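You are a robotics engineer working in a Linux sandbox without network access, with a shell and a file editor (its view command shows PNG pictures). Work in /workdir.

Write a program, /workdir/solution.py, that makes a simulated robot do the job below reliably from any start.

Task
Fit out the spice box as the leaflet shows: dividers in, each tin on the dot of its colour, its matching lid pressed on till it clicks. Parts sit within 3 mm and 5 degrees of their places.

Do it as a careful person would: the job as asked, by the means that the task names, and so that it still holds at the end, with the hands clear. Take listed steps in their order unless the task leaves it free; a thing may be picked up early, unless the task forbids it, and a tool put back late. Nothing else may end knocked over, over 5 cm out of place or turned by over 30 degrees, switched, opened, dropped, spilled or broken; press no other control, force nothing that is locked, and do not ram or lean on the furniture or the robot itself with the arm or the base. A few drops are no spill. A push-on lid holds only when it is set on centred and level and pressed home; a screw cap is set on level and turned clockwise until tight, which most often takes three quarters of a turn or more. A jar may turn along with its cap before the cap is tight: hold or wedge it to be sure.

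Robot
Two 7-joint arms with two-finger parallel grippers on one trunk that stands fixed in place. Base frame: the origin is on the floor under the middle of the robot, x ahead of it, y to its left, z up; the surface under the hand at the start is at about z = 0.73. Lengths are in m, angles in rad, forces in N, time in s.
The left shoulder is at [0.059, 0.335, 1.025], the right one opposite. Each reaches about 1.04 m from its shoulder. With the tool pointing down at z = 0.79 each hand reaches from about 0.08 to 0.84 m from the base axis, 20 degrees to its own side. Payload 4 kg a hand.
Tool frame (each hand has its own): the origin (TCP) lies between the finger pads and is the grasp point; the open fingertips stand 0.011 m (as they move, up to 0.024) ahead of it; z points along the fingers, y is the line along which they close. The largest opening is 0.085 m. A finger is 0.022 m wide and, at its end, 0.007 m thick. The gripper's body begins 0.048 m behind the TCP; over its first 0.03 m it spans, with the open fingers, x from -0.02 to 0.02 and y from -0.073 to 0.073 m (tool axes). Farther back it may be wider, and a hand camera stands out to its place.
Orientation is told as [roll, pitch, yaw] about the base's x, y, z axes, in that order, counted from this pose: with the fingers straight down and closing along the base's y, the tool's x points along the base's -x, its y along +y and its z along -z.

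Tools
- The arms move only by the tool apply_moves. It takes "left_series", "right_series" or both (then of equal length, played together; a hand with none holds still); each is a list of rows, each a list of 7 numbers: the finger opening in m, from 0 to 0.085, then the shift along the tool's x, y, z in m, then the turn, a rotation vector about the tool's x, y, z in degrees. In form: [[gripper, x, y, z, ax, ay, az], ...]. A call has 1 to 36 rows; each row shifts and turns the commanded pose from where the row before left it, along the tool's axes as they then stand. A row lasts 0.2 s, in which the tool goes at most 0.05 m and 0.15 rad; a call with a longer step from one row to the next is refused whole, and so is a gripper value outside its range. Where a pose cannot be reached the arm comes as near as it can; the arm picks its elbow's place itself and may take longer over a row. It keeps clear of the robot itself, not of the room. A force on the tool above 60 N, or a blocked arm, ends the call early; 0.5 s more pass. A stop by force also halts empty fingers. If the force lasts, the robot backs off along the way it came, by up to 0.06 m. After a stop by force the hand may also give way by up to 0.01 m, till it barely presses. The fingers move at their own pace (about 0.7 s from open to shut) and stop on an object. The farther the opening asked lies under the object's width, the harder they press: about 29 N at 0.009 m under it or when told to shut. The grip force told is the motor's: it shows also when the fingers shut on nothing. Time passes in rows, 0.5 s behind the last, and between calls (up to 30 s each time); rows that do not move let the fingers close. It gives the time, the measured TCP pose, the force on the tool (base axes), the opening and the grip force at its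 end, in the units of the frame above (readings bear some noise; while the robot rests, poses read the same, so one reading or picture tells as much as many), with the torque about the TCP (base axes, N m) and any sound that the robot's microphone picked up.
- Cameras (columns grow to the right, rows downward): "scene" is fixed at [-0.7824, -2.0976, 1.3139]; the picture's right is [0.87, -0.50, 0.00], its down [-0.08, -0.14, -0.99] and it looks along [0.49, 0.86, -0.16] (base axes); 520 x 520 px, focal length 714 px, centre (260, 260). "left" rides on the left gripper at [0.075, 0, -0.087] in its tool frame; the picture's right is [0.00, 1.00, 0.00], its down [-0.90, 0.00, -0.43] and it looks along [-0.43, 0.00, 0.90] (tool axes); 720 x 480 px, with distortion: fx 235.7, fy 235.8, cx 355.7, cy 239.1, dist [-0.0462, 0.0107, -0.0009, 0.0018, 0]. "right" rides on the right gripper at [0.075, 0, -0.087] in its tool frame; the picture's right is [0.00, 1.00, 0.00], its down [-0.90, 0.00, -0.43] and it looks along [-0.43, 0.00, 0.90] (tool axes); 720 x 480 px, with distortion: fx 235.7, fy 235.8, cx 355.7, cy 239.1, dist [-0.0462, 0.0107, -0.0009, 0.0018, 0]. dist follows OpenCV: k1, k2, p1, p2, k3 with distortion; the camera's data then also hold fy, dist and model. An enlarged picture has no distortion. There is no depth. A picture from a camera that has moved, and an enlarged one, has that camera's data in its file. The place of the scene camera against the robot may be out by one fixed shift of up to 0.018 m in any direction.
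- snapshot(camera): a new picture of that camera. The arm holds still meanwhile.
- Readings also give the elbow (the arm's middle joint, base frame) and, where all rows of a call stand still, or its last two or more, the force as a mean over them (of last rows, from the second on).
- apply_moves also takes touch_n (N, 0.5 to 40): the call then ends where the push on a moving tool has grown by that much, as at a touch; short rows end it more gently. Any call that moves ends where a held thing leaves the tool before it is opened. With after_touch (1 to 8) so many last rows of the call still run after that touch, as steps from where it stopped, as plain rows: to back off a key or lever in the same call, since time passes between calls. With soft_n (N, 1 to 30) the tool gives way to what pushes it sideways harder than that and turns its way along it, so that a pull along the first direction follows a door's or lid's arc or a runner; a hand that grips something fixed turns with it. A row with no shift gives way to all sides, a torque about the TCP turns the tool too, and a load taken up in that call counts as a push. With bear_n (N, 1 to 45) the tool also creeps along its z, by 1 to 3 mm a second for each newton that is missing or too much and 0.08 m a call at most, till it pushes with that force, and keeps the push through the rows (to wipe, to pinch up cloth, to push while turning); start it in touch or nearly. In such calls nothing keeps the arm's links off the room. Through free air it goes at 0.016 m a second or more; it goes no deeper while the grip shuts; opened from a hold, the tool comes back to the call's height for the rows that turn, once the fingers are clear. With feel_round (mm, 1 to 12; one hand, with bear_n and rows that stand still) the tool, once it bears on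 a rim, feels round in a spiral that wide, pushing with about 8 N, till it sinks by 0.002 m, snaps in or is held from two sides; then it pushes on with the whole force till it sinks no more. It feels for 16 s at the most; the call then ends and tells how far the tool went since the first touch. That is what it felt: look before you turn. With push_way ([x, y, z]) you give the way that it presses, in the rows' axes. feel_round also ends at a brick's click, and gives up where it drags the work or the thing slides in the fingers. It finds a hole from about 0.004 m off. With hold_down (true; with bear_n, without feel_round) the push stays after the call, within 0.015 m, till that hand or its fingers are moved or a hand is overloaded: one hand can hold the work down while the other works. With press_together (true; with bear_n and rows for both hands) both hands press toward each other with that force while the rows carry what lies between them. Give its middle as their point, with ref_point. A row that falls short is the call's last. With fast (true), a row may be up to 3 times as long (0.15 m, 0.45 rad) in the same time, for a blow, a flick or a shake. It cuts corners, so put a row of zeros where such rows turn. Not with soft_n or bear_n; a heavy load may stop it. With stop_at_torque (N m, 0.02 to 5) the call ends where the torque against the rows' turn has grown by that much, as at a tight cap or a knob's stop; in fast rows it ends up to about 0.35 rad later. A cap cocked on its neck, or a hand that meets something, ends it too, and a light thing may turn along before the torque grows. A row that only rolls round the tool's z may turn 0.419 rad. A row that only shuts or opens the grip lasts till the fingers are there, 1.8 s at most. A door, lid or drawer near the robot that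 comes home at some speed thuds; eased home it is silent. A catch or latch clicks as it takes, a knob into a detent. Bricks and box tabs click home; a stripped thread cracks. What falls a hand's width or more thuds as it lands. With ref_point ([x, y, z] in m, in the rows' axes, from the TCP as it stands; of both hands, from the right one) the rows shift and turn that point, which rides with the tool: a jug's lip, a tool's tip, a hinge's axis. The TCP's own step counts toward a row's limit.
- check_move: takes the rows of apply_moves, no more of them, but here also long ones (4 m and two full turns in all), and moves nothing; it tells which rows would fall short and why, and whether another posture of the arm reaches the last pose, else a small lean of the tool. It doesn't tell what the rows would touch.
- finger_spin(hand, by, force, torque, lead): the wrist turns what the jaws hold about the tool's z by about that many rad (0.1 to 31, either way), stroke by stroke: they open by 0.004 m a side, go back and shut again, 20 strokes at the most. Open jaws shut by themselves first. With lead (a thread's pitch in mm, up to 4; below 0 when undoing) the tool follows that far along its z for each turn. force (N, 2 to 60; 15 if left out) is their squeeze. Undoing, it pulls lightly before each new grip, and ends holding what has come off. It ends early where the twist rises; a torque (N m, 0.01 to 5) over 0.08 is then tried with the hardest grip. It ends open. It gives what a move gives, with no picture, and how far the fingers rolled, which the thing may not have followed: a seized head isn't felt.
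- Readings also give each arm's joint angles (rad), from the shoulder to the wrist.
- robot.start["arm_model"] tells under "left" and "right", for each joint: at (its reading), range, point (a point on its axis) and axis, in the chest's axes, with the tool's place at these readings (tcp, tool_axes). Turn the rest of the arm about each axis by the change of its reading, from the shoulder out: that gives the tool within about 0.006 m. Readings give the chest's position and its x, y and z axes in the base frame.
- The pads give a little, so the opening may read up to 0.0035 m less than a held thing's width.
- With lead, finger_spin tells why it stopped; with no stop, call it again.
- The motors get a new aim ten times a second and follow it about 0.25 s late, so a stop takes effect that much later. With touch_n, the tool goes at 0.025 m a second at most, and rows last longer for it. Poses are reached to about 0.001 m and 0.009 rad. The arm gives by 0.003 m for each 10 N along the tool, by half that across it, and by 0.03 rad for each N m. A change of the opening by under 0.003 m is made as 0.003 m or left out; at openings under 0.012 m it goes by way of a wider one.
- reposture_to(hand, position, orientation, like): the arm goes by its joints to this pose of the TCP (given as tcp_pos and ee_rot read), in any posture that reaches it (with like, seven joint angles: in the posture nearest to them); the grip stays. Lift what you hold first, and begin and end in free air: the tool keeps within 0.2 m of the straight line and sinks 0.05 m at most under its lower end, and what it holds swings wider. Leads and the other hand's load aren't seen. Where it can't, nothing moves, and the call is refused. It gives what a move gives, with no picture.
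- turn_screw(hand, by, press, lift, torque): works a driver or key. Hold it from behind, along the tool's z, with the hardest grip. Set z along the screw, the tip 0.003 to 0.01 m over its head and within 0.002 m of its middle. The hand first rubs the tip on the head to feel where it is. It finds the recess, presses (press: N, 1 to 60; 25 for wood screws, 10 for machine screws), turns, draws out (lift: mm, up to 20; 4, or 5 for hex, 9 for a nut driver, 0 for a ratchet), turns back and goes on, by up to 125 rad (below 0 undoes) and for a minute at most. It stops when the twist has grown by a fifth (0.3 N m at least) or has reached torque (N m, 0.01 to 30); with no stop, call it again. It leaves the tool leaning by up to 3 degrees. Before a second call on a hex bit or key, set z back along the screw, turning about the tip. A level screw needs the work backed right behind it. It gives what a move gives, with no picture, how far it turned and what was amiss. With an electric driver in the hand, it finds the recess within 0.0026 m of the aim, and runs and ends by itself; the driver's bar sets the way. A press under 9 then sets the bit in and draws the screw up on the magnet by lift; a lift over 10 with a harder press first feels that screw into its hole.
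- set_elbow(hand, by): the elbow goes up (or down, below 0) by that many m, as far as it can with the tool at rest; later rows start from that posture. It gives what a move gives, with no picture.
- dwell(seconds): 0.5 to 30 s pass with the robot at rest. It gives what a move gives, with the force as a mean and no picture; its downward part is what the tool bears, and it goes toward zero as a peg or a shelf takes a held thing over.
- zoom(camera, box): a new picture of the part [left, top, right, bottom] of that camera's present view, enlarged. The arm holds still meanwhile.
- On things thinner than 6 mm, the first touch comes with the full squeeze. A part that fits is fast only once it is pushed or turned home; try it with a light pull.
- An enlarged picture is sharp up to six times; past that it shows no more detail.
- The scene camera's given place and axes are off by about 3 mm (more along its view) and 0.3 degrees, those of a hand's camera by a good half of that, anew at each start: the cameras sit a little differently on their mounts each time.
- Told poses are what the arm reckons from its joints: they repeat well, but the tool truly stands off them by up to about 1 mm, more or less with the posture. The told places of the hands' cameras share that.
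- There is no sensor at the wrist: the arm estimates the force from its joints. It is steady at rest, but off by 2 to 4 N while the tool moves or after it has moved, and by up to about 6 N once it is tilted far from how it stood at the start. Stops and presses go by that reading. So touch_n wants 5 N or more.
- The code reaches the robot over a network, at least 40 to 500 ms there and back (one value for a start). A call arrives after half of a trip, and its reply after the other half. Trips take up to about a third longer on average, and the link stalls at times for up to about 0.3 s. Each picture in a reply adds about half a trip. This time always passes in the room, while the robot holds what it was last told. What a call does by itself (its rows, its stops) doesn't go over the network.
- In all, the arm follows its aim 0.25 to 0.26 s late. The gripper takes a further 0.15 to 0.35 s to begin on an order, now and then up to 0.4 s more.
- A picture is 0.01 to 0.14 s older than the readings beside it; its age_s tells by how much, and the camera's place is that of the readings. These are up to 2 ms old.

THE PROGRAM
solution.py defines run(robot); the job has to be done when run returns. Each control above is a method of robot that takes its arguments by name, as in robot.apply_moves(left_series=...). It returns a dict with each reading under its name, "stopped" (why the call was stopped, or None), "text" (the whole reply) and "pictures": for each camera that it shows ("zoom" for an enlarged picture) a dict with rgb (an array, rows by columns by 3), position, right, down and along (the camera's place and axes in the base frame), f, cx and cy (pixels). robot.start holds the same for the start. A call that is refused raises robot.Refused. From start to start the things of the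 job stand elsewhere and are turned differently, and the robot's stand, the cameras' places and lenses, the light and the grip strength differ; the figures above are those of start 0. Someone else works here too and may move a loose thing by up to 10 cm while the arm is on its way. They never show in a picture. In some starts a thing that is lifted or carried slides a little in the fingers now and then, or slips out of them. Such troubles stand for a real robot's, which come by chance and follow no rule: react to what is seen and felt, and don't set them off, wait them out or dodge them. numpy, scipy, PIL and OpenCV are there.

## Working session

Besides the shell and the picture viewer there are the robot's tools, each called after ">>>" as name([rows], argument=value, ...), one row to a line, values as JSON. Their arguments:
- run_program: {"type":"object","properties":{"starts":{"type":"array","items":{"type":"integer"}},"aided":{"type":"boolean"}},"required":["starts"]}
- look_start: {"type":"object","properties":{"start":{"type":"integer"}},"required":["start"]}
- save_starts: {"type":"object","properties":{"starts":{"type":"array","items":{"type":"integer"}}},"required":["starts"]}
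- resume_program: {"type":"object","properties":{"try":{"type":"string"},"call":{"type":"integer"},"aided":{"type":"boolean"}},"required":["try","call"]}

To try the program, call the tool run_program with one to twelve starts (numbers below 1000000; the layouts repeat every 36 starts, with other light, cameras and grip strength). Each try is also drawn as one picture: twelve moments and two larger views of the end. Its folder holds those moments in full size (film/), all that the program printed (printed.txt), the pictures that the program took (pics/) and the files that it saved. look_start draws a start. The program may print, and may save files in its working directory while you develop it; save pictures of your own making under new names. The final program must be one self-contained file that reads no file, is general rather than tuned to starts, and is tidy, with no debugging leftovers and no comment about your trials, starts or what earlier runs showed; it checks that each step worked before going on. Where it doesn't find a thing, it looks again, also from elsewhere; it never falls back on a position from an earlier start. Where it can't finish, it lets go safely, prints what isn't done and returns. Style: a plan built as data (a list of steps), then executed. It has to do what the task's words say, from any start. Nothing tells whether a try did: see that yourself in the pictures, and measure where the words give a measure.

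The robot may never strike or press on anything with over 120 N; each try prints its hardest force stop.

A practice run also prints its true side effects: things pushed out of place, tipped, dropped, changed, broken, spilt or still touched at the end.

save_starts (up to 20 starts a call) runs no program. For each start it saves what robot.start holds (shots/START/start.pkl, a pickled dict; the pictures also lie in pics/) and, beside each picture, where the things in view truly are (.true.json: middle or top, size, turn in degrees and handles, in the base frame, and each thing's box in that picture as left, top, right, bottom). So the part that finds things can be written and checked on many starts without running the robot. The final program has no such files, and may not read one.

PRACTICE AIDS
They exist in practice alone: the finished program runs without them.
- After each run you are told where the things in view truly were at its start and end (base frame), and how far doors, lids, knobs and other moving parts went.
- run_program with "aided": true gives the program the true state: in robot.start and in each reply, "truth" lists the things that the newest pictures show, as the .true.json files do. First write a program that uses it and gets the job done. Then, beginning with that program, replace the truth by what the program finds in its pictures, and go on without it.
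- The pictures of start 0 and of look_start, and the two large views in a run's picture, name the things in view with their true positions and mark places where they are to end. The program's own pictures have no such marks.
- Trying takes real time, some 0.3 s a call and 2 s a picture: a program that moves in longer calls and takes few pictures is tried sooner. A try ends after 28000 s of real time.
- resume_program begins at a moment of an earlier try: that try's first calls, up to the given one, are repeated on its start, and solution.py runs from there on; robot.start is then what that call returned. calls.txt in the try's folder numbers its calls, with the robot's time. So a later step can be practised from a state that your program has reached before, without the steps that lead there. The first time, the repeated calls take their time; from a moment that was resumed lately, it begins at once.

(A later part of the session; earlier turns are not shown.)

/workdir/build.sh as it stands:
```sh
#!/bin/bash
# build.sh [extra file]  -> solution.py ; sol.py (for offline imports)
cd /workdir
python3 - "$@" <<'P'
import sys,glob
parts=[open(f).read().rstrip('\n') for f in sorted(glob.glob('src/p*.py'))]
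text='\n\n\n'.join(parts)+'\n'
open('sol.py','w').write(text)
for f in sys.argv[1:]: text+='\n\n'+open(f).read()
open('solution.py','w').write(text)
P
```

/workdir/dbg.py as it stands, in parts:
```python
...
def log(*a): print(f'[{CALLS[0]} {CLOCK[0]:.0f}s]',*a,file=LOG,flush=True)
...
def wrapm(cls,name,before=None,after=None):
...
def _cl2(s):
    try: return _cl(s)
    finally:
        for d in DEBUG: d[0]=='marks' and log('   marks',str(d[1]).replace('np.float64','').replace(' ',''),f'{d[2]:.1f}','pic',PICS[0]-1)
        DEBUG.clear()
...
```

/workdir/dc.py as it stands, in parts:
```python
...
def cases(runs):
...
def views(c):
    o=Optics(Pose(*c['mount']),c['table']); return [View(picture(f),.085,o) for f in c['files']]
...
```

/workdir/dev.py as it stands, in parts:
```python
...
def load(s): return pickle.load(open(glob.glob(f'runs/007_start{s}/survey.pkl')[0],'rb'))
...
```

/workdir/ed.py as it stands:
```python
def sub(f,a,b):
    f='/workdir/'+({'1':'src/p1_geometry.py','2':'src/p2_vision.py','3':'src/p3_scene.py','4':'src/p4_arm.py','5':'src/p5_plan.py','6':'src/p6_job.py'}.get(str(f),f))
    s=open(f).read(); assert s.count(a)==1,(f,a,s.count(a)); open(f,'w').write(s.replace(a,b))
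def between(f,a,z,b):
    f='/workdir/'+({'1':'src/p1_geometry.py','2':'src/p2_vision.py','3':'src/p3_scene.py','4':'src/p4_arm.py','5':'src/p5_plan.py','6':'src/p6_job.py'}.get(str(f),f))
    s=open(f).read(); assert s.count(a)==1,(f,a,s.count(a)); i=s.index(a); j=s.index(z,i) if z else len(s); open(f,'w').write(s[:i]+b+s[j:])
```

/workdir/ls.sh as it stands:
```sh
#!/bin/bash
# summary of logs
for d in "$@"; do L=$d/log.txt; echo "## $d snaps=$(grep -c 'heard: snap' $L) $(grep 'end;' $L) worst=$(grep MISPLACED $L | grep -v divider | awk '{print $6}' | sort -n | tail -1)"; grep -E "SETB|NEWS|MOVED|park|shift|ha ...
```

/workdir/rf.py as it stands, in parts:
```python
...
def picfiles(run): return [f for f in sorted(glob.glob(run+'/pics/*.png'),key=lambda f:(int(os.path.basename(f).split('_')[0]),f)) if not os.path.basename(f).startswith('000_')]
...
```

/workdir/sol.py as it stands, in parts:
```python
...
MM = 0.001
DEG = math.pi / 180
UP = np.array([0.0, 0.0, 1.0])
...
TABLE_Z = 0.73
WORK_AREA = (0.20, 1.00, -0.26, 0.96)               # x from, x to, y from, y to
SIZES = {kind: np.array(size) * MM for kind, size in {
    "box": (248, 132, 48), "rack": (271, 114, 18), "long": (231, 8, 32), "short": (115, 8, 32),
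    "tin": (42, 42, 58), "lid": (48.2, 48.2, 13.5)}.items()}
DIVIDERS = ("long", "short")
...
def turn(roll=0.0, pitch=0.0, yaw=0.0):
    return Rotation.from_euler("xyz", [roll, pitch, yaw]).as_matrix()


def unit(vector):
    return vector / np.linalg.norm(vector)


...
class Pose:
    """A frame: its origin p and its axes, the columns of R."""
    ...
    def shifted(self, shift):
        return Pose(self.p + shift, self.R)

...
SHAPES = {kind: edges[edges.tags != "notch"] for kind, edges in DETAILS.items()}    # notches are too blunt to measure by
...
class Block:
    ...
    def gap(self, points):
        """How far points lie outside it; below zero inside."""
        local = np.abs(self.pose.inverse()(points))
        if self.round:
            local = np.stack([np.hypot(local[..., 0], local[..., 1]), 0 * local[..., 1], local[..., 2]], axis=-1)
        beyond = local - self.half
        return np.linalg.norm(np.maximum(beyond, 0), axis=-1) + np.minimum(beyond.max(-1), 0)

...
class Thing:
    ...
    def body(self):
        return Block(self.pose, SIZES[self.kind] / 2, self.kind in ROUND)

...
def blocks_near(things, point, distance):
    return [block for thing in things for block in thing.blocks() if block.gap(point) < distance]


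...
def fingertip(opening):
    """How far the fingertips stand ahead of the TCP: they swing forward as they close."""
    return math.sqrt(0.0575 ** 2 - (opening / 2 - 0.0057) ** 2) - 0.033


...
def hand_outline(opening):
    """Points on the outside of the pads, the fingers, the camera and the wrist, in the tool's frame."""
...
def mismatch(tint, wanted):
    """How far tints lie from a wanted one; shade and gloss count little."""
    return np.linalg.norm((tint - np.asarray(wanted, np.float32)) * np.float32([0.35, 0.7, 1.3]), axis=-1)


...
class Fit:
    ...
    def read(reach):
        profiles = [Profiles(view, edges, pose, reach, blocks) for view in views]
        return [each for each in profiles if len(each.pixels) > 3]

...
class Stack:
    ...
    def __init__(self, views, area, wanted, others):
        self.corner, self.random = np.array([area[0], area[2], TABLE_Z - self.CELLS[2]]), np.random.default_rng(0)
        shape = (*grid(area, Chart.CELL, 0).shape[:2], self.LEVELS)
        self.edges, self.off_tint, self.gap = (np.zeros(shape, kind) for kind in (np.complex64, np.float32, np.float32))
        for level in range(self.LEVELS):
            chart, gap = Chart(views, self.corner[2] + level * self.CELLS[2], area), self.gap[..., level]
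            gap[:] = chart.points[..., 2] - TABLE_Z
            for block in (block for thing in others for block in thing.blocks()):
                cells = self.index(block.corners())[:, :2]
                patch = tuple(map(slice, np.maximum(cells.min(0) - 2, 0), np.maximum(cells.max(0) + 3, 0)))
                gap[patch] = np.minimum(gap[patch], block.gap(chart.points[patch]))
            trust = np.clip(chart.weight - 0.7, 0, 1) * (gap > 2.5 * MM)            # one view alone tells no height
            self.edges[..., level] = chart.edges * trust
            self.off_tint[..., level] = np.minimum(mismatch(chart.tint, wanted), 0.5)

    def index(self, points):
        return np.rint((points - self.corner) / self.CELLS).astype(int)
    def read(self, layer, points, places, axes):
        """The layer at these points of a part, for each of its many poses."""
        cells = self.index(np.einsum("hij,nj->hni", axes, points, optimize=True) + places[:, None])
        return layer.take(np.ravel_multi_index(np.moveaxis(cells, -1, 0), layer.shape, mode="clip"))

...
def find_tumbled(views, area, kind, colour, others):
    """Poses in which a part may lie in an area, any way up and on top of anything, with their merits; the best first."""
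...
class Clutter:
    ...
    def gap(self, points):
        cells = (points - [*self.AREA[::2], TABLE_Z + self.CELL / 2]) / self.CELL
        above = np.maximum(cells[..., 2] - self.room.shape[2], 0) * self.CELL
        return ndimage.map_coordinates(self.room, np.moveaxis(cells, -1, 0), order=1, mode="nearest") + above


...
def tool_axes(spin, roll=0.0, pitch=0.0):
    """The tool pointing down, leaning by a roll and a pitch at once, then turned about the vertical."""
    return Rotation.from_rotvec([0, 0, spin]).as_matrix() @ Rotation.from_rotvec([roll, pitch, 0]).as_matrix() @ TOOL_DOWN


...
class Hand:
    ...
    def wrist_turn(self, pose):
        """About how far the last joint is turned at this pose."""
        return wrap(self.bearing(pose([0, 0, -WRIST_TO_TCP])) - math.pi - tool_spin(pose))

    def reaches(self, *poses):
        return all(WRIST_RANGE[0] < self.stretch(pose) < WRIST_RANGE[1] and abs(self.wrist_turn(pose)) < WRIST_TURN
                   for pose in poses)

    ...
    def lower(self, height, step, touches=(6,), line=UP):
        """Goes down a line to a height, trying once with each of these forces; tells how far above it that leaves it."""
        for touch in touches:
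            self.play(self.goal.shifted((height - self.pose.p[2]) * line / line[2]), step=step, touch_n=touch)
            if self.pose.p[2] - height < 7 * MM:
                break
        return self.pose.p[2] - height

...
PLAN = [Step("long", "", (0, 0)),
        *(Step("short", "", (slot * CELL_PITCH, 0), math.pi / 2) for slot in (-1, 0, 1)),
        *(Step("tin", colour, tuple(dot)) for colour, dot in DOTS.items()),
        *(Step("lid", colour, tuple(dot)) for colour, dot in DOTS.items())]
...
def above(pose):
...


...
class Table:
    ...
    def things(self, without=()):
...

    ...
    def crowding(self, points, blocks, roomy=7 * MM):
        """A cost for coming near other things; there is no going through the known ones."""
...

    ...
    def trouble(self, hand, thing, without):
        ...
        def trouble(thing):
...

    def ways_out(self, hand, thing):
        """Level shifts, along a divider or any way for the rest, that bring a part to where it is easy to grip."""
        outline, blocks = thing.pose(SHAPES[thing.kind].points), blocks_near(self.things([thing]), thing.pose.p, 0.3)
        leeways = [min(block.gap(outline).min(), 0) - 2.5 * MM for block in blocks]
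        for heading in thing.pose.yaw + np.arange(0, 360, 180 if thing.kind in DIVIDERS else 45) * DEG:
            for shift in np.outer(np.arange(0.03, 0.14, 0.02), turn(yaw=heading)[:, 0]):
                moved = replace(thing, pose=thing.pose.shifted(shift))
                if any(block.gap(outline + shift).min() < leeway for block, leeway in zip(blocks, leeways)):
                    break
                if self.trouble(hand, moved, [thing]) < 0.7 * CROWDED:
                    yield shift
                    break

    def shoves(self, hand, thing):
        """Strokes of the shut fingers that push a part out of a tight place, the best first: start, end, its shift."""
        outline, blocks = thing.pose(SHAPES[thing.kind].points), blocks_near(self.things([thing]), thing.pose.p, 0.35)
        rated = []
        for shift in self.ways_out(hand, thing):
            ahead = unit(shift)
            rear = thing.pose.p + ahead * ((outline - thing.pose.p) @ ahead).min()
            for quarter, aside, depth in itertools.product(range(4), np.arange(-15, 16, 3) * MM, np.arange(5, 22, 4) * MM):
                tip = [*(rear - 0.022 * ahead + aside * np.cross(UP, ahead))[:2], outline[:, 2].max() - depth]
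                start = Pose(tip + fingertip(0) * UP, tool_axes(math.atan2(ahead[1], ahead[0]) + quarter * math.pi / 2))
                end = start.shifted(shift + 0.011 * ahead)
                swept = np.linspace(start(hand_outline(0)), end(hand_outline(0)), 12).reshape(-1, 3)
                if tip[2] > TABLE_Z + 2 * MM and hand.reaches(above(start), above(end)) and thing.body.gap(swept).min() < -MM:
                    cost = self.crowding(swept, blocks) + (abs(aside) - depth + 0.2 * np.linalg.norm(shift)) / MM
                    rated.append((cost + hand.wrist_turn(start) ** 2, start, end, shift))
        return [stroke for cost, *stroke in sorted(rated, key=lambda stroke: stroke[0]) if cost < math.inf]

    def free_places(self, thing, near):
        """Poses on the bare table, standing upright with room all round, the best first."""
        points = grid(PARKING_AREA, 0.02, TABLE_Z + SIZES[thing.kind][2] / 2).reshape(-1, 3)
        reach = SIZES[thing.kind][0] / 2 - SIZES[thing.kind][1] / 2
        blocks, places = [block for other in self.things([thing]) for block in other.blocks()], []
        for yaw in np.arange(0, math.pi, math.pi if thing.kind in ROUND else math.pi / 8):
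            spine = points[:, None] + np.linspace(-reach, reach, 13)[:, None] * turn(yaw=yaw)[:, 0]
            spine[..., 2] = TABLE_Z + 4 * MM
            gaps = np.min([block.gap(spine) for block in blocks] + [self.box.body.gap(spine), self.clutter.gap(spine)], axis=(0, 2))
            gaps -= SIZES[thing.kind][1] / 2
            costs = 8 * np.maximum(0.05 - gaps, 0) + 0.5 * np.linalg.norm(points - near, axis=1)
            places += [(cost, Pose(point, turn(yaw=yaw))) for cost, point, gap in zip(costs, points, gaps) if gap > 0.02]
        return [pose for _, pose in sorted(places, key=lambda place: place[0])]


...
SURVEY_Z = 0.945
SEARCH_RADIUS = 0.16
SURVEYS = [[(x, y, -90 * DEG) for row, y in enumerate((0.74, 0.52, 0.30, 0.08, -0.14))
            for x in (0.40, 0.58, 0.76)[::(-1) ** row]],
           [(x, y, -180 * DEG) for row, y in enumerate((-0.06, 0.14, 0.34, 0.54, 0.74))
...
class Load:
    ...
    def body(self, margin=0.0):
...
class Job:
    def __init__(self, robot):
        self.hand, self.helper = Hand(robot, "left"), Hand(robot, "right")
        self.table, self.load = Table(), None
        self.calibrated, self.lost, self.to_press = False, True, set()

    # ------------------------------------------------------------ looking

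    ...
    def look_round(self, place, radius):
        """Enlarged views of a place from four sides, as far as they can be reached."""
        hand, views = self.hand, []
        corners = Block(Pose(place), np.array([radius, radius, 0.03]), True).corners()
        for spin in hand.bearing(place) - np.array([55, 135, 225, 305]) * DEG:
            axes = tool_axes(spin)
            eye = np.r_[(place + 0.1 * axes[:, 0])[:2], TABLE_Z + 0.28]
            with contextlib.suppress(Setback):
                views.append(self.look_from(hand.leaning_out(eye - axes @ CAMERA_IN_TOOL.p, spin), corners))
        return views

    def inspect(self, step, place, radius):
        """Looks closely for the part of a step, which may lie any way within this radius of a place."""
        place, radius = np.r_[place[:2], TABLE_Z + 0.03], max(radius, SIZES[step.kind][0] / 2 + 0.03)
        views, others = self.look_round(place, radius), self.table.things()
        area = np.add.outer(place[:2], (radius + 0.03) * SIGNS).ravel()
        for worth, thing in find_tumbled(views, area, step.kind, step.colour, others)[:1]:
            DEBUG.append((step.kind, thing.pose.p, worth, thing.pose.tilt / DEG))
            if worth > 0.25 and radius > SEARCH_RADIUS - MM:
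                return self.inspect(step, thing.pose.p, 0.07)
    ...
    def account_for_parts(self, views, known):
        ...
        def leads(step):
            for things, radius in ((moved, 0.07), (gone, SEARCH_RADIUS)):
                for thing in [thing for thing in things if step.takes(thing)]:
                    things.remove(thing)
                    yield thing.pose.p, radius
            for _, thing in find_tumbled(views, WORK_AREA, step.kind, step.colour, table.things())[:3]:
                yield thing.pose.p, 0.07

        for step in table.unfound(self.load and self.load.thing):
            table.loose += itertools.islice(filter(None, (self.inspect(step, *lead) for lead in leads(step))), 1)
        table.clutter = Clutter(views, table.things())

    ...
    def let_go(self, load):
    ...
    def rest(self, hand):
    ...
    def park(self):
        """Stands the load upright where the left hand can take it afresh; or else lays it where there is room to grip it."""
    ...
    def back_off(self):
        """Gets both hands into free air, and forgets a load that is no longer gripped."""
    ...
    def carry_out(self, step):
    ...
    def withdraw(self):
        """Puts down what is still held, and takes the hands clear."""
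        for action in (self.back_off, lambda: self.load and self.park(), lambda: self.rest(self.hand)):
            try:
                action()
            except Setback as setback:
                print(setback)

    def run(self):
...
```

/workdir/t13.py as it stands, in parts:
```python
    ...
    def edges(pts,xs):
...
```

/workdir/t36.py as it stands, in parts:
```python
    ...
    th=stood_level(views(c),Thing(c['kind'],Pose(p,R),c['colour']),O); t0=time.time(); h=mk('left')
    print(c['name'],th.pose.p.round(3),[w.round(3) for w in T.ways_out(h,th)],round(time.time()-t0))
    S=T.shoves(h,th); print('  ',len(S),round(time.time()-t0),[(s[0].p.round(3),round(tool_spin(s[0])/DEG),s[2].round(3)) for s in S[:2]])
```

```bash
cd /workdir; cat >> t36.py <<'E'
    if c['name']!='10.5':
        o=th.pose(SHAPES[th.kind].points); B=blocks_near(T.things([th]),th.pose.p,.3)
        for s in (1,-1):
            print('   ',[(round(T.trouble(h,replace(th,pose=th.pose.shifted(s*d*turn(yaw=th.pose.yaw)[:,0])),[th]),0),round(1000*min(b.gap(o+s*d*turn(yaw=th.pose.yaw)[:,0]).min() for b in B))) for d in np.arange(.01,.16,.02)])
E
python3 t36.py | sed 's/np.float64//g' | grep -v array
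```

```text
23.0 [0.65 0.35 0.74] [] 4
   0 8 []
    [((132.0), 1), ((115.0), 1), ((110.0), 1), ((118.0), 1), ((112.0), 1), ((111.0), 1), ((105.0), 1), ((103.0), -1)]
    [(inf, 1), (inf, 1), (inf, -3), ((102.0), -3), ((97.0), -3), ((91.0), -2), ((88.0), -2), ((85.0), -6)]
    [(inf, 0), ((28.0), 0), ((24.0), 1), ((30.0), 1), ((30.0), 2), ((25.0), 2), ((27.0), 18), ((31.0), 38)]
    [(inf, 0), ((33.0), 0), ((35.0), -8), (inf, -8), ((37.0), -8), ((30.0), -8), ((36.0), -8), (inf, -8)]
    [(inf, 4), ((125.0), 5), ((75.0), 6), ((75.0), 7), ((51.0), 8), ((25.0), 9), ((25.0), 10), ((1.0), 11)]
    [(inf, 3), (inf, 3), (inf, 3), (inf, 3), (inf, 2), (inf, 3), (inf, 3), (inf, 2)]
```

```bash
cd /workdir; python3 - <<'E'
from ed import *
between(5,'    def ways_out(','    def free_places(','''    def ways_out(self, hand, thing):
        """Level shifts, along a divider or any way for the rest, that make a part easier to grip; with their costs."""
        outline, blocks = thing.pose(SHAPES[thing.kind].points), blocks_near(self.things([thing]), thing.pose.p, 0.3)

        def clear(shift):
            return all(block.gap(outline + shift).min() > min(block.gap(outline).min(), 0) - 4 * MM for block in blocks)

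        def cost(shift):
            moved = replace(thing, pose=thing.pose.shifted(shift))
            return self.trouble(hand, moved, [thing]) + 0.2 * np.linalg.norm(shift) / MM

        present = cost(np.zeros(3))
        for heading in thing.pose.yaw + np.arange(0, 360, 180 if thing.kind in DIVIDERS else 45) * DEG:
            shifts = np.outer(np.arange(0.03, 0.02 + 0.6 * SIZES[thing.kind][0], 0.02), turn(yaw=heading)[:, 0])
            rated = sorted((cost(shift), tuple(shift)) for shift in itertools.takewhile(clear, shifts))
            yield from ((cost, np.array(shift)) for cost, shift in rated[:1] if cost < present - 10)

    def shoves(self, hand, thing):
        """Strokes of the shut fingers that push a part out of a tight place, the best first: start, end, its shift."""
        outline, blocks = thing.pose(SHAPES[thing.kind].points), blocks_near(self.things([thing]), thing.pose.p, 0.35)
        rated = []
        for trouble, shift in self.ways_out(hand, thing):
            ahead = unit(shift)
            rear = thing.pose.p + ahead * ((outline - thing.pose.p) @ ahead).min()
            for quarter, aside, depth in itertools.product(range(4), np.arange(-15, 16, 3) * MM, np.arange(5, 22, 4) * MM):
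                tip = [*(rear - 0.022 * ahead + aside * np.cross(UP, ahead))[:2], outline[:, 2].max() - depth]
                start = Pose(tip + fingertip(0) * UP, tool_axes(math.atan2(ahead[1], ahead[0]) + quarter * math.pi / 2))
                end = start.shifted(shift + 0.011 * ahead)
                swept = np.linspace(start(hand_outline(0)), end(hand_outline(0)), 12).reshape(-1, 3)
                if tip[2] > TABLE_Z + 2 * MM and hand.reaches(above(start), above(end)) and thing.body.gap(swept).min() < -MM:
                    cost = trouble + self.crowding(swept, blocks) + (abs(aside) - depth) / MM + hand.wrist_turn(start) ** 2
                    rated.append((cost, start, end, shift))
        return [stroke for cost, *stroke in sorted(rated, key=lambda stroke: stroke[0]) if cost < math.inf]

''')
s=open('t36.py').read().split("    if c['name']!='10.5'")[0].replace('[w.round(3) for w in','[(round(k),w.round(3)) for k,w in'); open('t36.py','w').write(s)
E
./build.sh; python3 t36.py; grep -n "DROPPED" runs/029_start31/log.txt; grep -m3 "no room" runs/029_start31/log.txt; grep -n "DROPPED" runs/025_start23/log.txt | head -4;  grep -n "DROPPED" runs/025_start28/log.txt | head -2; cat x5.py
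```

```text
10.5 [ 0.66 -0.01  0.75] [(33, array([ 0.03, -0.01,  0.  ]))] 1
   122 3 [(array([0.61, 0.  , 0.78]), 171, array([ 0.03, -0.01,  0.  ])), (array([0.61, 0.  , 0.78]), 81, array([ 0.03, -0.01,  0.  ]))]
23.0 [0.65 0.35 0.74] [(120, array([0.  , 0.05, 0.  ])), (113, array([-0.  , -0.11,  0.  ]))] 9
   74 18 [(array([0.65, 0.49, 0.78]), 180, array([-0.  , -0.11,  0.  ])), (array([0.65, 0.22, 0.76]), 180, array([0.  , 0.05, 0.  ]))]
23.3 [0.72 0.2  0.73] [(34, array([ 0.05, -0.  , -0.  ])), (39, array([-0.03,  0.  ,  0.  ]))] 2
   4 3 [(array([0.64, 0.19, 0.76]), 178, array([ 0.05, -0.  , -0.  ])), (array([0.64, 0.18, 0.76]), 88, array([ 0.05, -0.  , -0.  ]))]
28.0 [0.63 0.29 0.75] [(31, array([ 0.  , -0.15, -0.  ]))] 0
   20 2 [(array([0.64, 0.43, 0.77]), -179, array([ 0.  , -0.15, -0.  ])), (array([0.64, 0.43, 0.78]), -179, array([ 0.  , -0.15, -0.  ]))]
98:[134 183s] DROPPED short divider 0.31 [636.49 267.94 880.43]
287:[405 627s] DROPPED yellow tin 0.40 [515.34 504.33 898.44]
359:[507 778s] DROPPED purple tin 0.47 [556.91 426.47 897.68]
567:[838 1300s] DROPPED green lid 0.37 [496.84 329.43 884.46]
[920 1469s] SETBACK Lost there is no room to grip the green lid
[999 1634s] SETBACK Lost there is no room to grip the green lid
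[1078 1799s] SETBACK Lost there is no room to grip the green lid
44:[65 121s] DROPPED long divider 0.26276599188275634 [0.65 0.37 0.76]
54:[87 160s] DROPPED short divider 0.1602649798510902 [0.54 0.5  0.76]
66:[111 207s] DROPPED short divider 0.4399807166838165 [0.67 0.16 0.76]
75:[130 244s] DROPPED short divider 0.1655757758411822 [0.67 0.2  0.76]
48:[66 120s] DROPPED long divider 0.39164317766877055 [0.63 0.26 0.76]
59:[89 162s] DROPPED short divider 0.9897847938620937 [0.54 0.36 0.76]
# experiment: drop parts on purpose and photograph how they land
def run(robot):
    JOB[0]=job=Job(Spy(robot)); hand,table=job.hand,job.table
    seed=int(abs(robot.start['left_tcp_pos'][0])*1e4+abs(robot.start['right_tcp_pos'][1])*1e5); rng=np.random.default_rng(seed)
    CASES=[]
    def state(): return dict(things=[(t.kind,t.pose.p,t.pose.R,t.colour) for t in table.things()],mount=(hand.optics.mount.p,hand.optics.mount.R),table=hand.optics.table)
    def drop(step,lo):
        job.fetch(step); load=job.load; thing=load.thing
        tool=job.placing(load,job.target(step)) or hand.goal
        f=rng.uniform(lo,1.15); a,b=hand.stance(hand.goal,hand.wrist_angle),hand.stance(above(tool))
        def at(f,lean):
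            s=a+(b-a)*f; return Pose(s[:3],tool_axes(s[3],s[4]+lean[0],s[5]+lean[1]))
        lean=rng.normal(0,9*DEG,2)
        hand.move(at(max(f-.35,0),lean),rest=1)
        rows=hand.rows([at(f+.1,lean)],.03)
        for r in rows: r[0]=min(load.width+.012,.085)
        while len(rows)<5: rows.append([rows[0][0],0,0,0,0,0,0])
        hand.take_in(job.hand.robot.apply_moves(left_series=rows)); hand.goal=hand.pose; job.load=None; hand.grip=FULL_OPENING
        spot=np.r_[at(f,lean).p[:2],TABLE_Z+.025]; pics=[]
        hand.lift(.03)
        for spin in (-90,-180,-270,-0):
            R=tool_axes(spin*DEG); eye=spot+R[:,0]*.1+UP*.25
            pose=hand.leaning_out(eye-R@CAMERA_IN_TOOL.p,spin*DEG)
            if abs(hand.wrist_turn(pose))>WRIST_TURN: continue
            try: job.look_from(pose,Block(Pose(spot),np.array([.13,.13,.03]),True).corners()); pics.append(PICS[0]-1)
            except Setback: pass
        CASES.append(dict(kind=thing.kind,colour=thing.colour,spot=spot,pics=pics,**state())); log('DROPPED',thing,f,spot)
    try:
        job.survey()
        mode=seed%3
        fitn=(0,7,14)[mode]; log('MODE',mode)
        for step in PLAN[:fitn]: job.carry_out(job.fit_part,step)
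        todo={0:PLAN[:7]+PLAN[-4:],1:PLAN[7:12]+PLAN[-4:],2:PLAN[14:]}[mode]
        for step in todo:
            if step.kind=='lid' and step.tin not in table.fitted: job.target=lambda s:table.box.pose@s.home
            try: drop(step,0.4 if mode else 0)
            except Setback as e:
                log('skip',step,e); job.back_off()
                if job.load: job.withdraw()
        job.rest(hand); first=PICS[0]
        for x,y,spin in SURVEYS[0]+SURVEYS[1]: job.look_from(hand.leaning_out(np.array([x,y,SURVEY_Z]),spin))
        CASES.append(dict(kind='survey',pics=list(range(first,PICS[0])),**state()))
    finally: pickle.dump(CASES,open('cases.pkl','wb')); pickle.dump(FITS,open('fits.pkl','wb')); pickle.dump(TRUTH,open('truth.pkl','wb'))
```

```bash
cd /workdir; cat >> dbg.py <<'E'
wrapm(Job,'push_free',before=lambda s,t:log('   PUSH',t,t.pose.p*1000,f'tilt {t.pose.tilt/DEG:.0f}'))
E
sed -i 's/DROPPED|PRESS/DROPPED|PRESS|PUSH/' ls.sh
cat > x8.py <<'E'
# resume with some parts already fitted, and stop after a few steps
_init=Job.__init__
def _init2(s,robot):
    _init(s,robot)
    if BOX:
        s.table.box=Thing('box',Pose([*BOX[:2],.754],turn(yaw=BOX[2]*DEG))); s.table.fitted={step:step.home for step in PLAN[:FITTED]}
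Job.__init__=_init2
def _run2(s):
    for step in PLAN[FITTED:FITTED+STEPS]:
        if not s.carry_out(step): print('Not done',step); break
    s.withdraw()
Job.run=_run2
E
echo "BOX=None; FITTED=0; STEPS=1" > x9.py; ./build.sh dbg.py x8.py x9.py
```

```text
(no output)
```

>>> resume_program(try="025_start23", call=65, aided=true)

```text
start 23: the program ran to its end; ended at 3885 s after 1058 calls; force stops 0; side effects: none; picture: runs/032_start23/film.png
truly, at the start (base frame, m): spice box middle [0.565, 0.334, 0.754], turned -92.0 degrees; long divider middle [0.681, 0.35, 0.754], turned -90.0 degrees; short divider middle [0.565, 0.513, 0.746], turned -10.0 degrees; short divider middle [0.716, 0.202, 0.746], turned -173.0 degrees; short divider middle [0.8, 0.05, 0.746], turned -135.0 degrees; red tin middle [0.456, 0.539, 0.759], turned -64.0 degrees; yellow tin middle [0.431, 0.613, 0.759], turned 3.0 degrees; green tin middle [0.559, 0.585, 0.759], turned 66.0 degrees; blue tin middle [0.649, 0.64, 0.759], turned -34.0 degrees; orange tin middle [0.725, 0.536, 0.759], turned 157.0 degrees; black tin middle [0.448, 0.433, 0.759], turned 6.0 degrees; white tin middle [0.626, 0.811, 0.759], turned 142.0 degrees; purple tin middle [0.58, 0.716, 0.759], turned 64.0 degrees; red lid middle [0.414, -0.028, 0.737], turned -7.0 degrees; yellow lid middle [0.737, 0.139, 0.737], turned -91.0 degrees; green lid middle [0.657, 0.085, 0.737], turned 43.0 degrees
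truly, at the end (base frame, m): spice box middle [0.565, 0.334, 0.754], turned -92.0 degrees; short divider middle [0.565, 0.513, 0.746], turned -10.0 degrees; red tin middle [0.456, 0.539, 0.759], turned -64.0 degrees; yellow tin middle [0.431, 0.613, 0.759], turned 3.0 degrees; green tin middle [0.559, 0.585, 0.759], turned 66.0 degrees; blue tin middle [0.649, 0.64, 0.759], turned -34.0 degrees; orange tin middle [0.725, 0.536, 0.759], turned 157.0 degrees; black tin middle [0.448, 0.433, 0.759], turned 6.0 degrees; white tin middle [0.626, 0.811, 0.759], turned 142.0 degrees; purple tin middle [0.58, 0.716, 0.759], turned 64.0 degrees; red lid middle [0.414, -0.028, 0.737], turned -7.0 degrees; blue lid middle [0.395, 0.304, 0.737], turned 6.0 degrees; noodle bowl middle [0.531, -0.255, 0.744], turned -90.0 degrees
long divider: the long divider is nowhere in sight
long divider: the long divider is nowhere in sight
long divider: the long divider is nowhere in sight
long divider: the long divider is nowhere in sight
long divider: the long divider is nowhere in sight
long divider: the long divider is nowhere in sight
long divider: the long divider is nowhere in sight
long divider: the long divider is nowhere in sight
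long divider: the long divider is nowhere in sight
long divider: the long divider is nowhere in sight
Not done long divider
```

>>> resume_program(try="025_start28", call=66, aided=true)

```text
start 28: the program ran to its end; ended at 346 s after 124 calls; force stops 0; side effects: none; picture: runs/033_start28/film.png
truly, at the start (base frame, m): spice box middle [0.554, 0.299, 0.754], turned -92.0 degrees; long divider middle [0.671, 0.281, 0.754], turned -89.0 degrees; short divider middle [0.771, 0.608, 0.746], turned -96.0 degrees; short divider middle [0.712, 0.207, 0.754], turned -89.0 degrees; short divider middle [0.751, 0.281, 0.754], turned -89.0 degrees; red tin middle [0.41, 0.322, 0.759], turned -126.0 degrees; yellow tin middle [0.584, 0.548, 0.759], turned -110.0 degrees; green tin middle [0.598, 0.476, 0.759], turned 11.0 degrees; blue tin middle [0.552, 0.671, 0.759], turned -174.0 degrees; orange tin middle [0.354, 0.413, 0.759], turned 26.0 degrees; black tin middle [0.389, 0.636, 0.759], turned 28.0 degrees; white tin middle [0.676, 0.533, 0.759], turned -175.0 degrees; purple tin middle [0.659, 0.698, 0.759], turned -11.0 degrees; red lid middle [0.426, 0.084, 0.737], turned 90.0 degrees; yellow lid middle [0.709, 0.084, 0.737], turned 66.0 degrees; green lid middle [0.516, -0.01, 0.737], turned -73.0 degrees
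truly, at the end (base frame, m): spice box middle [0.554, 0.299, 0.754], turned -92.0 degrees; long divider middle [0.554, 0.299, 0.762], turned -92.0 degrees; short divider middle [0.771, 0.608, 0.746], turned -96.0 degrees; short divider middle [0.712, 0.207, 0.754], turned -89.0 degrees; short divider middle [0.751, 0.281, 0.754], turned -89.0 degrees; red tin middle [0.41, 0.322, 0.759], turned -126.0 degrees; yellow tin middle [0.584, 0.548, 0.759], turned -110.0 degrees; green tin middle [0.598, 0.476, 0.759], turned 11.0 degrees; blue tin middle [0.552, 0.671, 0.759], turned -174.0 degrees; orange tin middle [0.354, 0.413, 0.759], turned 26.0 degrees; black tin middle [0.389, 0.636, 0.759], turned 28.0 degrees; white tin middle [0.676, 0.533, 0.759], turned -175.0 degrees; purple tin middle [0.659, 0.698, 0.759], turned -11.0 degrees; red lid middle [0.426, 0.084, 0.737], turned 90.0 degrees; yellow lid middle [0.709, 0.084, 0.737], turned 66.0 degrees; green lid middle [0.516, -0.01, 0.737], turned -73.0 degrees
long divider: the long divider had to be pushed free
```

```bash
cd /workdir; grep -v "cand\|TRUE held" runs/033_start28/log.txt | cut -c1-190 | head -34; echo; grep -v "TRUE held" runs/032_start23/log.txt | grep -v "cand [tl]i[nd]\|cand short" | cut -c1-200 | head -24
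```

```text
[2 0s] survey from pic 2
[4 126s]    unwind left [-0.14  0.78 -0.69  1.1   0.47  1.41  1.1 ] -> [-0.53  0.19 -0.13  1.74  0.02  1.22 -0.13]
[34 162s]    fit <genexpr> box pic16 d=[-1.91 -2.36 -1.26] r=[0.   0.   0.12] sup=0.44 top=0.44 end=0.57 n=592
[34 162s]    fit <genexpr> box pic16 d=[ 1.19  0.64 -5.23] r=[ 0.    0.   -0.11] sup=0.68 top=0.88 end=0.26 n=59
[34 162s]    fit <genexpr> box pic16 d=[-0.81 -0.17 -2.88] r=[ 0.    0.   -0.34] sup=1.00 top=1.00 end=1.00 n=87
[42 181s]    fit calibrate box pic20 d=[ 0.03  0.34 -2.83] r=[ 0.    0.   -0.35] sup=1.00 top=1.00 end=1.00 n=43
[42 181s]    fit calibrate box pic20 d=[-2.35  2.31 -3.23] r=[ 0.    0.   -0.39] sup=1.00 top=1.00 end=1.00 n=89
[42 181s]    fit calibrate box pic20 d=[-0.2   4.24 -3.1 ] r=[ 0.    0.   -0.43] sup=0.99 top=1.00 end=0.95 n=86
[42 181s]    fit calibrate box pic20 d=[-1.56  3.63 -3.61] r=[ 0.    0.   -0.44] sup=1.00 top=1.00 end=1.00 n=85
[42 181s] found True 20 box [553.9  300.36 754.  ] rpy[  0.    0.  -91.7] mount [ 1.64  1.25 -3.01] rpy[-0.03  0.1   0.05] table [4.93 0.33 0.07]
[42 181s]     blul(407,158) grel(516,-9) yell(709,85) redl(426,84) purl(432,-98) blal(572,77) oral(775,-26) whil(607,-61) blut(552,672) blat(389,637) orat(354,414) redt(409,322) gret(599,477
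[42 181s] == long divider
[42 181s]    PUSH long divider [632.22 295.56 746.  ] tilt 0
[45 205s]    settle n=1 err=0.36 dz=6.6
[46 209s]    lower to 769 left=-0.3 went=61.9 drift=[-0.2  0. ] F=[-0.7  2.6 -0.1] w=0.0/0.0
[49 219s] SETBACK Lost the long divider had to be pushed free
[51 223s] survey from pic 21
[81 262s]    fit <genexpr> box pic35 d=[-0.43  0.01 -0.38] r=[ 0.    0.   -0.41] sup=0.96 top=0.89 end=0.96 n=592
[81 262s] found True 20 box [553.86 300.46 754.  ] rpy[  0.     0.   -91.68] mount [ 1.64  1.25 -3.01] rpy[-0.03  0.1   0.05] table [4.93 0.33 0.07]
[81 262s]     blul(407,158) grel(516,-9) yell(709,85) redl(426,84) purl(432,-97) blal(572,77) oral(775,-25) whil(607,-61) blut(552,672) blat(389,637) redt(409,323) gret(599,477) orat(353,414
[81 262s] == long divider
[82 262s]    choice left 18 cost 0.9 at [636.47 116.03 769.47] ang [91.4  0.   0. ] open 24 [ 0.58  1.05 -0.04  0.6   0.05  0.94 -2.18]
[85 296s]    fit locate long pic36 d=[ 0.32 -0.56  0.  ] r=[0.   0.   0.03] sup=1.00 top=1.00 end=1.00 n=100
[87 299s]    settle n=2 err=0.27 dz=5.6
[88 302s]    lower to 769 left=-0.4 went=61.0 drift=[-0.1 -0.2] F=[0.5 2.1 0.2] w=23.6/24.0
[89 302s]    fit locate long pic37 d=[0.37 0.4  0.  ] r=[ 0.    0.   -0.01] sup=0.97 top=0.97 end=1.00 n=72
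[90 304s]    grip -4 -> 8.1
[91 304s]    fit take long pic38 d=[0.12 0.32 0.2 ] r=[-0.   -0.06  0.  ] sup=0.99 top=0.99 end=1.00 n=34
[94 307s]    choice left 2 cost 1.3 at [552.99 270.92 785.51] ang [88.32  0.    0.11] open 16 [-0.02  1.07 -0.99  1.04  0.84  1.4   0.73]
[96 310s]    fit locate box pic39 d=[0.15 0.87 0.  ] r=[ 0.    0.   -0.03] sup=0.98 top=0.96 end=1.00 n=325
[98 312s]    fit sag long pic40 d=[-0.52  0.13 -3.07] r=[ 0.    1.64 -0.1 ] sup=0.94 top=0.93 end=1.00 n=36
[98 312s]    fit sag long pic40 d=[-0.52  0.13 -3.07] r=[ 0.    1.64 -0.1 ] sup=0.94 top=0.93 end=1.00 n=36
[98 312s]    marks [(15,(1.0)),(21,(0.95))] 0.7 pic 40
[98 312s]    fit set_in long pic40 d=[-0.05  0.13 -0.26] r=[ 0.   0.  -0.1] sup=1.00 top=1.00 end=1.00 n=34

[2 0s] survey from pic 2
[32 168s]    fit <genexpr> box pic16 d=[ 0.44 -1.25 -4.01] r=[ 0.  0. -0.] sup=0.78 top=0.65 end=0.92 n=80
[40 189s]    fit calibrate box pic20 d=[ 0.44 -0.7  -3.41] r=[0.   0.   0.47] sup=1.00 top=1.00 end=1.00 n=37
[40 189s]    fit calibrate box pic20 d=[-1.67 -0.81 -3.17] r=[0.   0.   0.42] sup=0.96 top=0.93 end=1.00 n=50
[40 189s]    fit calibrate box pic20 d=[-2.51  1.31 -3.09] r=[0.  0.  0.4] sup=1.00 top=1.00 end=0.00 n=32
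[40 189s]    fit calibrate box pic20 d=[-2.73  0.47 -2.99] r=[0.   0.   0.38] sup=1.00 top=1.00 end=1.00 n=37
[40 189s] found False 19 box [566.52 333.18 754.  ] rpy[  0.     0.   -92.31] mount [ 1.53  0.34 -3.59] rpy[ 0.01 -0.1  -0.05] table [5.06 0.33 0.07]
[40 189s]     grel(659,83) purl(565,99) redl(414,-30) blul(397,303) oral(488,140) blal(646,-49) whil(558,-44) yell(738,137) blat(449,432) blut(651,640) gret(560,584) redt(457,539) orat(727,535) purt(5
      cand long [505. 325. 746.] [0.3  0.   0.   0.   0.   0.   0.06]
[70 260s]    fit <genexpr> box pic35 d=[ 0.58  1.13 -0.58] r=[0.   0.   0.41] sup=0.98 top=0.94 end=0.98 n=592
[70 260s] found False 18 box [566.64 333.22 754.  ] rpy[  0.    0.  -92.3] mount [ 1.53  0.34 -3.59] rpy[ 0.01 -0.1  -0.05] table [5.09 0.33 0.07]
[70 260s]     purl(565,99) grel(659,83) blul(397,303) oral(489,140) blal(646,-49) redl(414,-30) yell(738,137) whil(559,-44) blat(450,432) orat(727,535) redt(457,539) gret(561,585) purt(582,716) yelt(4
      cand long [789. 339. 746.] [0.33 0.   0.66 0.   0.22 0.16 0.32]
      cand long [505. 323. 746.] [0.32 0.   0.43 0.38 0.31 0.15 0.3 ]
      cand long [795. 277. 746.] [0.31 0.   0.58 0.14 0.15 0.19 0.28]
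[81 331s]    fit either_way_up long pic39 d=[ 2.87 -0.48  1.36] r=[18.7   2.58  0.9 ] sup=0.43 top=0.34 end=0.55 n=89
[81 331s]    fit either_way_up long pic39 d=[ 2.87 -0.27 -1.66] r=[19.29 -2.67 -0.52] sup=0.47 top=0.00 end=0.55 n=94
[81 331s]    inspected long divider [ 648.78 -346.01  746.09] 0.07 -> None ['-0.00'] pic 39
[93 393s]    fit either_way_up long pic43 d=[-0.23 -2.35  4.88] r=[-21.23  -0.7   -2.11] sup=0.25 top=0.16 end=0.00 n=69
[93 393s]    fit either_way_up long pic43 d=[0.48 0.12 1.34] r=[-1.95  0.57  2.66] sup=0.27 top=0.31 end=0.01 n=36
[93 393s]    fit either_way_up long pic43 d=[ 1.2   0.84 -0.33] r=[-1.53 -0.81 -2.76] sup=0.26 top=0.00 end=0.00 n=42
[93 393s]    fit either_way_up long pic43 d=[ 1.79 -0.57 -3.6 ] r=[-27.37  -0.46   3.13] sup=0.30 top=0.42 end=0.00 n=63
[93 393s]    inspected long divider [ 645.85 -374.93  755.07] 0.07 -> None ['-0.06'] pic 43
[105 453s]    fit either_way_up long pic47 d=[1.95 3.63 4.84] r=[16.91 -1.79 -2.89] sup=0.41 top=0.16 end=0.89 n=127
```

```bash
cd /workdir; cat rf.py | head -30; cat t33.py; cat > t37.py <<'E'
from dc import *
import time
run='runs/032_start23'; files=picfiles(run); c=pickle.load(open(run+'/cases.pkl','rb'))[0]
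c['files']=files[2:17]+files[21:36]; V=views(c); t0=time.time()
for w,t in find_tumbled(V,WORK_AREA,'long','',things(c))[:5]: print(round(w,2),t.pose.p.round(3),round(t.pose.tilt/DEG),round(t.pose.yaw/DEG))
print(time.time()-t0)
E
python3 t37.py; python3 - <<'E'
from ed import *
sub(3,'''            self.off_tint[..., level] = np.minimum(mismatch(chart.tint, wanted), 0.5)
''','''            self.off_tint[..., level] = np.minimum(mismatch(chart.tint, wanted), 0.5)
        self.edges[[0, -1]] = self.edges[:, [0, -1]] = 0                            # the border stands for all beyond it
''')
E
./build.sh; python3 t37.py
```

```text
# replay helper: python3 rf.py RUNDIR out.png pic[:k] ...
import sys,glob,json,pickle,os
os.environ['OMP_NUM_THREADS']='1'
import numpy as np,cv2
from sol import *
from mont import mont
np.set_printoptions(precision=2,suppress=True,linewidth=200)
def picfiles(run): return [f for f in sorted(glob.glob(run+'/pics/*.png'),key=lambda f:(int(os.path.basename(f).split('_')[0]),f)) if not os.path.basename(f).startswith('000_')]
def picture(f):
    d=json.load(open(f[:-4]+'.json')); d={k:(np.array(v) if isinstance(v,list) else v) for k,v in d.items()}
    d['rgb']=cv2.imread(f)[...,::-1].copy(); return d
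def fits(run): return pickle.load(open(run+'/fits.pkl','rb'))
def view_of(run,F):
    o=Optics(Pose(*F['mount']),F['table']); v=View(picture(picfiles(run)[F['pic']]),F['opening'],o)
    if F['load']: v.load=Block(Pose(*F['load'][:2]),F['load'][2],F['load'][3])
    return v
def others_of(F): return [Thing(k,Pose(p,R),c) for k,p,R,c in F['others']]
def draw(im,v,edges,pose,col,blocks=()):
    pr=Profiles(v,edges,pose,MM,blocks)
    for u in pr.pixels: cv2.circle(im,(int(u[0]*16),int(u[1]*16)),24,col,-1,cv2.LINE_AA,4)
if __name__=='__main__':
    run=sys.argv[1]; FF=fits(run); ims=[]
    for a in sys.argv[3:]:
        n,*k=map(int,a.split(':')); F=[f for f in FF if f['pic']==n][k[0] if k else -1]
        v=view_of(run,F); im=v.data['rgb'][...,::-1].copy(); bl=[b for t in others_of(F) for b in t.blocks()]
        draw(im,v,SHAPES[F['kind']],Pose(*F['pose']),(255,0,255),bl); draw(im,v,SHAPES[F['kind']],Pose(*F['out']),(0,255,0),bl); ims.append(im)
    mont(ims,sys.argv[2],2 if len(ims)<5 else 3,1.0 if len(ims)<5 else 0.8,sys.argv[3:])
from rf import *
import resource,time
run='runs/027_start21'; F=[f for f in fits(run) if f['pic']==386][-1]
o=Optics(Pose(*F['mount']),F['table']); fs=picfiles(run); V=[View(picture(fs[k]),.085,o) for k in range(387,391)]
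O=others_of(F); t=time.time()
for w,th in find_tumbled(V,np.add.outer([.561,.449],.19*SIGNS).ravel(),'lid','orange',O)[:3]: print(f'{w:.2f}',th.pose.p*1000,th.pose.tilt/DEG)
print(time.time()-t); V=[View(picture(fs[k]),.085,o) for k in range(357,387)]
for w,th in find_tumbled(V,WORK_AREA,'lid','orange',O)[:3]: print(f'{w:.2f}',th.pose.p*1000,th.pose.tilt/DEG)
print(time.time()-t,resource.getrusage(resource.RUSAGE_SELF).ru_maxrss//1024)
print([t for n,ts in pickle.load(open(run+'/truth.pkl','rb')) if n in range(387,391) for t in ts if t['name']=='orange lid'][-1:])
-0.01 [ 0.65 -0.42  0.74] 3 -88
-0.04 [ 0.65 -0.41  0.75] 150 -90
-0.04 [ 0.65 -0.38  0.75] 32 -90
-0.06 [ 0.63 -0.36  0.75] 161 90
-0.17 [ 0.67 -0.37  0.75] 60 87
26.666528940200806
0.15 [0.79 0.36 0.75] 175 -90
0.14 [0.5  0.34 0.77] 160 88
-0.03 [0.66 0.36 0.75] 20 -91
-0.05 [0.49 0.32 0.74] 158 88
-0.19 [0.22 0.26 0.73] 76 90
26.30829930305481
```

```bash
cd /workdir; python3 - <<'E'
from ed import *
sub(6,'''                yield thing.pose.p, 0.07

''','''                yield thing.pose.p, 0.07
            for place in itertools.islice(self.places_to_search, 3):
                yield place, SEARCH_RADIUS

''')
sub(6,'''SEARCH_RADIUS = 0.16
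''','''SEARCH_RADIUS = 0.16
SEARCH_PLACES = [(x, y) for y in (0.32, 0.12, 0.52, -0.08, 0.72) for x in (0.56, 0.76, 0.36)]
''')
sub(6,'''        self.calibrated, self.lost, self.to_press = False, True, set()
''','''        self.calibrated, self.lost, self.to_press = False, True, set()
        self.places_to_search = itertools.cycle(SEARCH_PLACES)
''')
sub(6,'''        for action in (self.back_off, lambda: self.load and self.park(), lambda: self.rest(self.hand)):
            try:
                action()
            except Setback as setback:
                print(setback)
''','''        with contextlib.suppress(Setback):
            self.back_off()
            if self.load:
                self.park()
        with contextlib.suppress(Setback):
            if self.load:
                self.load.hand.lower(TABLE_Z, step=5 * MM, touches=(6, 6))
                self.let_go(self.load)
        for hand in (self.helper, self.hand):
            with contextlib.suppress(Setback):
                self.rest(hand)
''')
E
./build.sh dbg.py x8.py x9.py
```

```text
(no output)
```

>>> resume_program(try="025_start23", call=65, aided=true)

```text
start 23: the program ran to its end; ended at 1614 s after 571 calls; force stops 0; side effects: none; picture: runs/034_start23/film.png
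truly, at the start (base frame, m): spice box middle [0.565, 0.334, 0.754], turned -92.0 degrees; long divider middle [0.681, 0.35, 0.754], turned -90.0 degrees; short divider middle [0.565, 0.513, 0.746], turned -10.0 degrees; short divider middle [0.716, 0.202, 0.746], turned -173.0 degrees; short divider middle [0.8, 0.05, 0.746], turned -135.0 degrees; red tin middle [0.456, 0.539, 0.759], turned -64.0 degrees; yellow tin middle [0.431, 0.613, 0.759], turned 3.0 degrees; green tin middle [0.559, 0.585, 0.759], turned 66.0 degrees; blue tin middle [0.649, 0.64, 0.759], turned -34.0 degrees; orange tin middle [0.725, 0.536, 0.759], turned 157.0 degrees; black tin middle [0.448, 0.433, 0.759], turned 6.0 degrees; white tin middle [0.626, 0.811, 0.759], turned 142.0 degrees; purple tin middle [0.58, 0.716, 0.759], turned 64.0 degrees; red lid middle [0.414, -0.028, 0.737], turned -7.0 degrees; yellow lid middle [0.737, 0.139, 0.737], turned -91.0 degrees; green lid middle [0.657, 0.085, 0.737], turned 43.0 degrees
truly, at the end (base frame, m): spice box middle [0.565, 0.334, 0.754], turned -92.0 degrees; long divider middle [0.565, 0.335, 0.762], turned -92.0 degrees; short divider middle [0.484, 0.68, 0.746], turned -28.0 degrees; short divider middle [0.716, 0.202, 0.746], turned -173.0 degrees; red tin middle [0.456, 0.539, 0.759], turned -64.0 degrees; yellow tin middle [0.431, 0.613, 0.759], turned 3.0 degrees; green tin middle [0.559, 0.585, 0.759], turned 66.0 degrees; blue tin middle [0.649, 0.64, 0.759], turned -34.0 degrees; orange tin middle [0.725, 0.536, 0.759], turned 157.0 degrees; black tin middle [0.448, 0.433, 0.759], turned 6.0 degrees; white tin middle [0.626, 0.811, 0.759], turned 142.0 degrees; purple tin middle [0.58, 0.716, 0.759], turned 64.0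 degrees; red lid middle [0.414, -0.028, 0.737], turned -7.0 degrees; yellow lid middle [0.737, 0.139, 0.737], turned -91.0 degrees; green lid middle [0.657, 0.085, 0.737], turned 43.0 degrees; blue lid middle [0.395, 0.304, 0.737], turned 6.0 degrees
long divider: the long divider had to be pushed free
long divider: the short divider has slipped out of the fingers
long divider: the fingers did not close on the long divider
long divider: stopped in row 12 (left hand): the held thing left the tool; the commanded pose is now the measured one
long divider: the long divider has slid in the fingers
```

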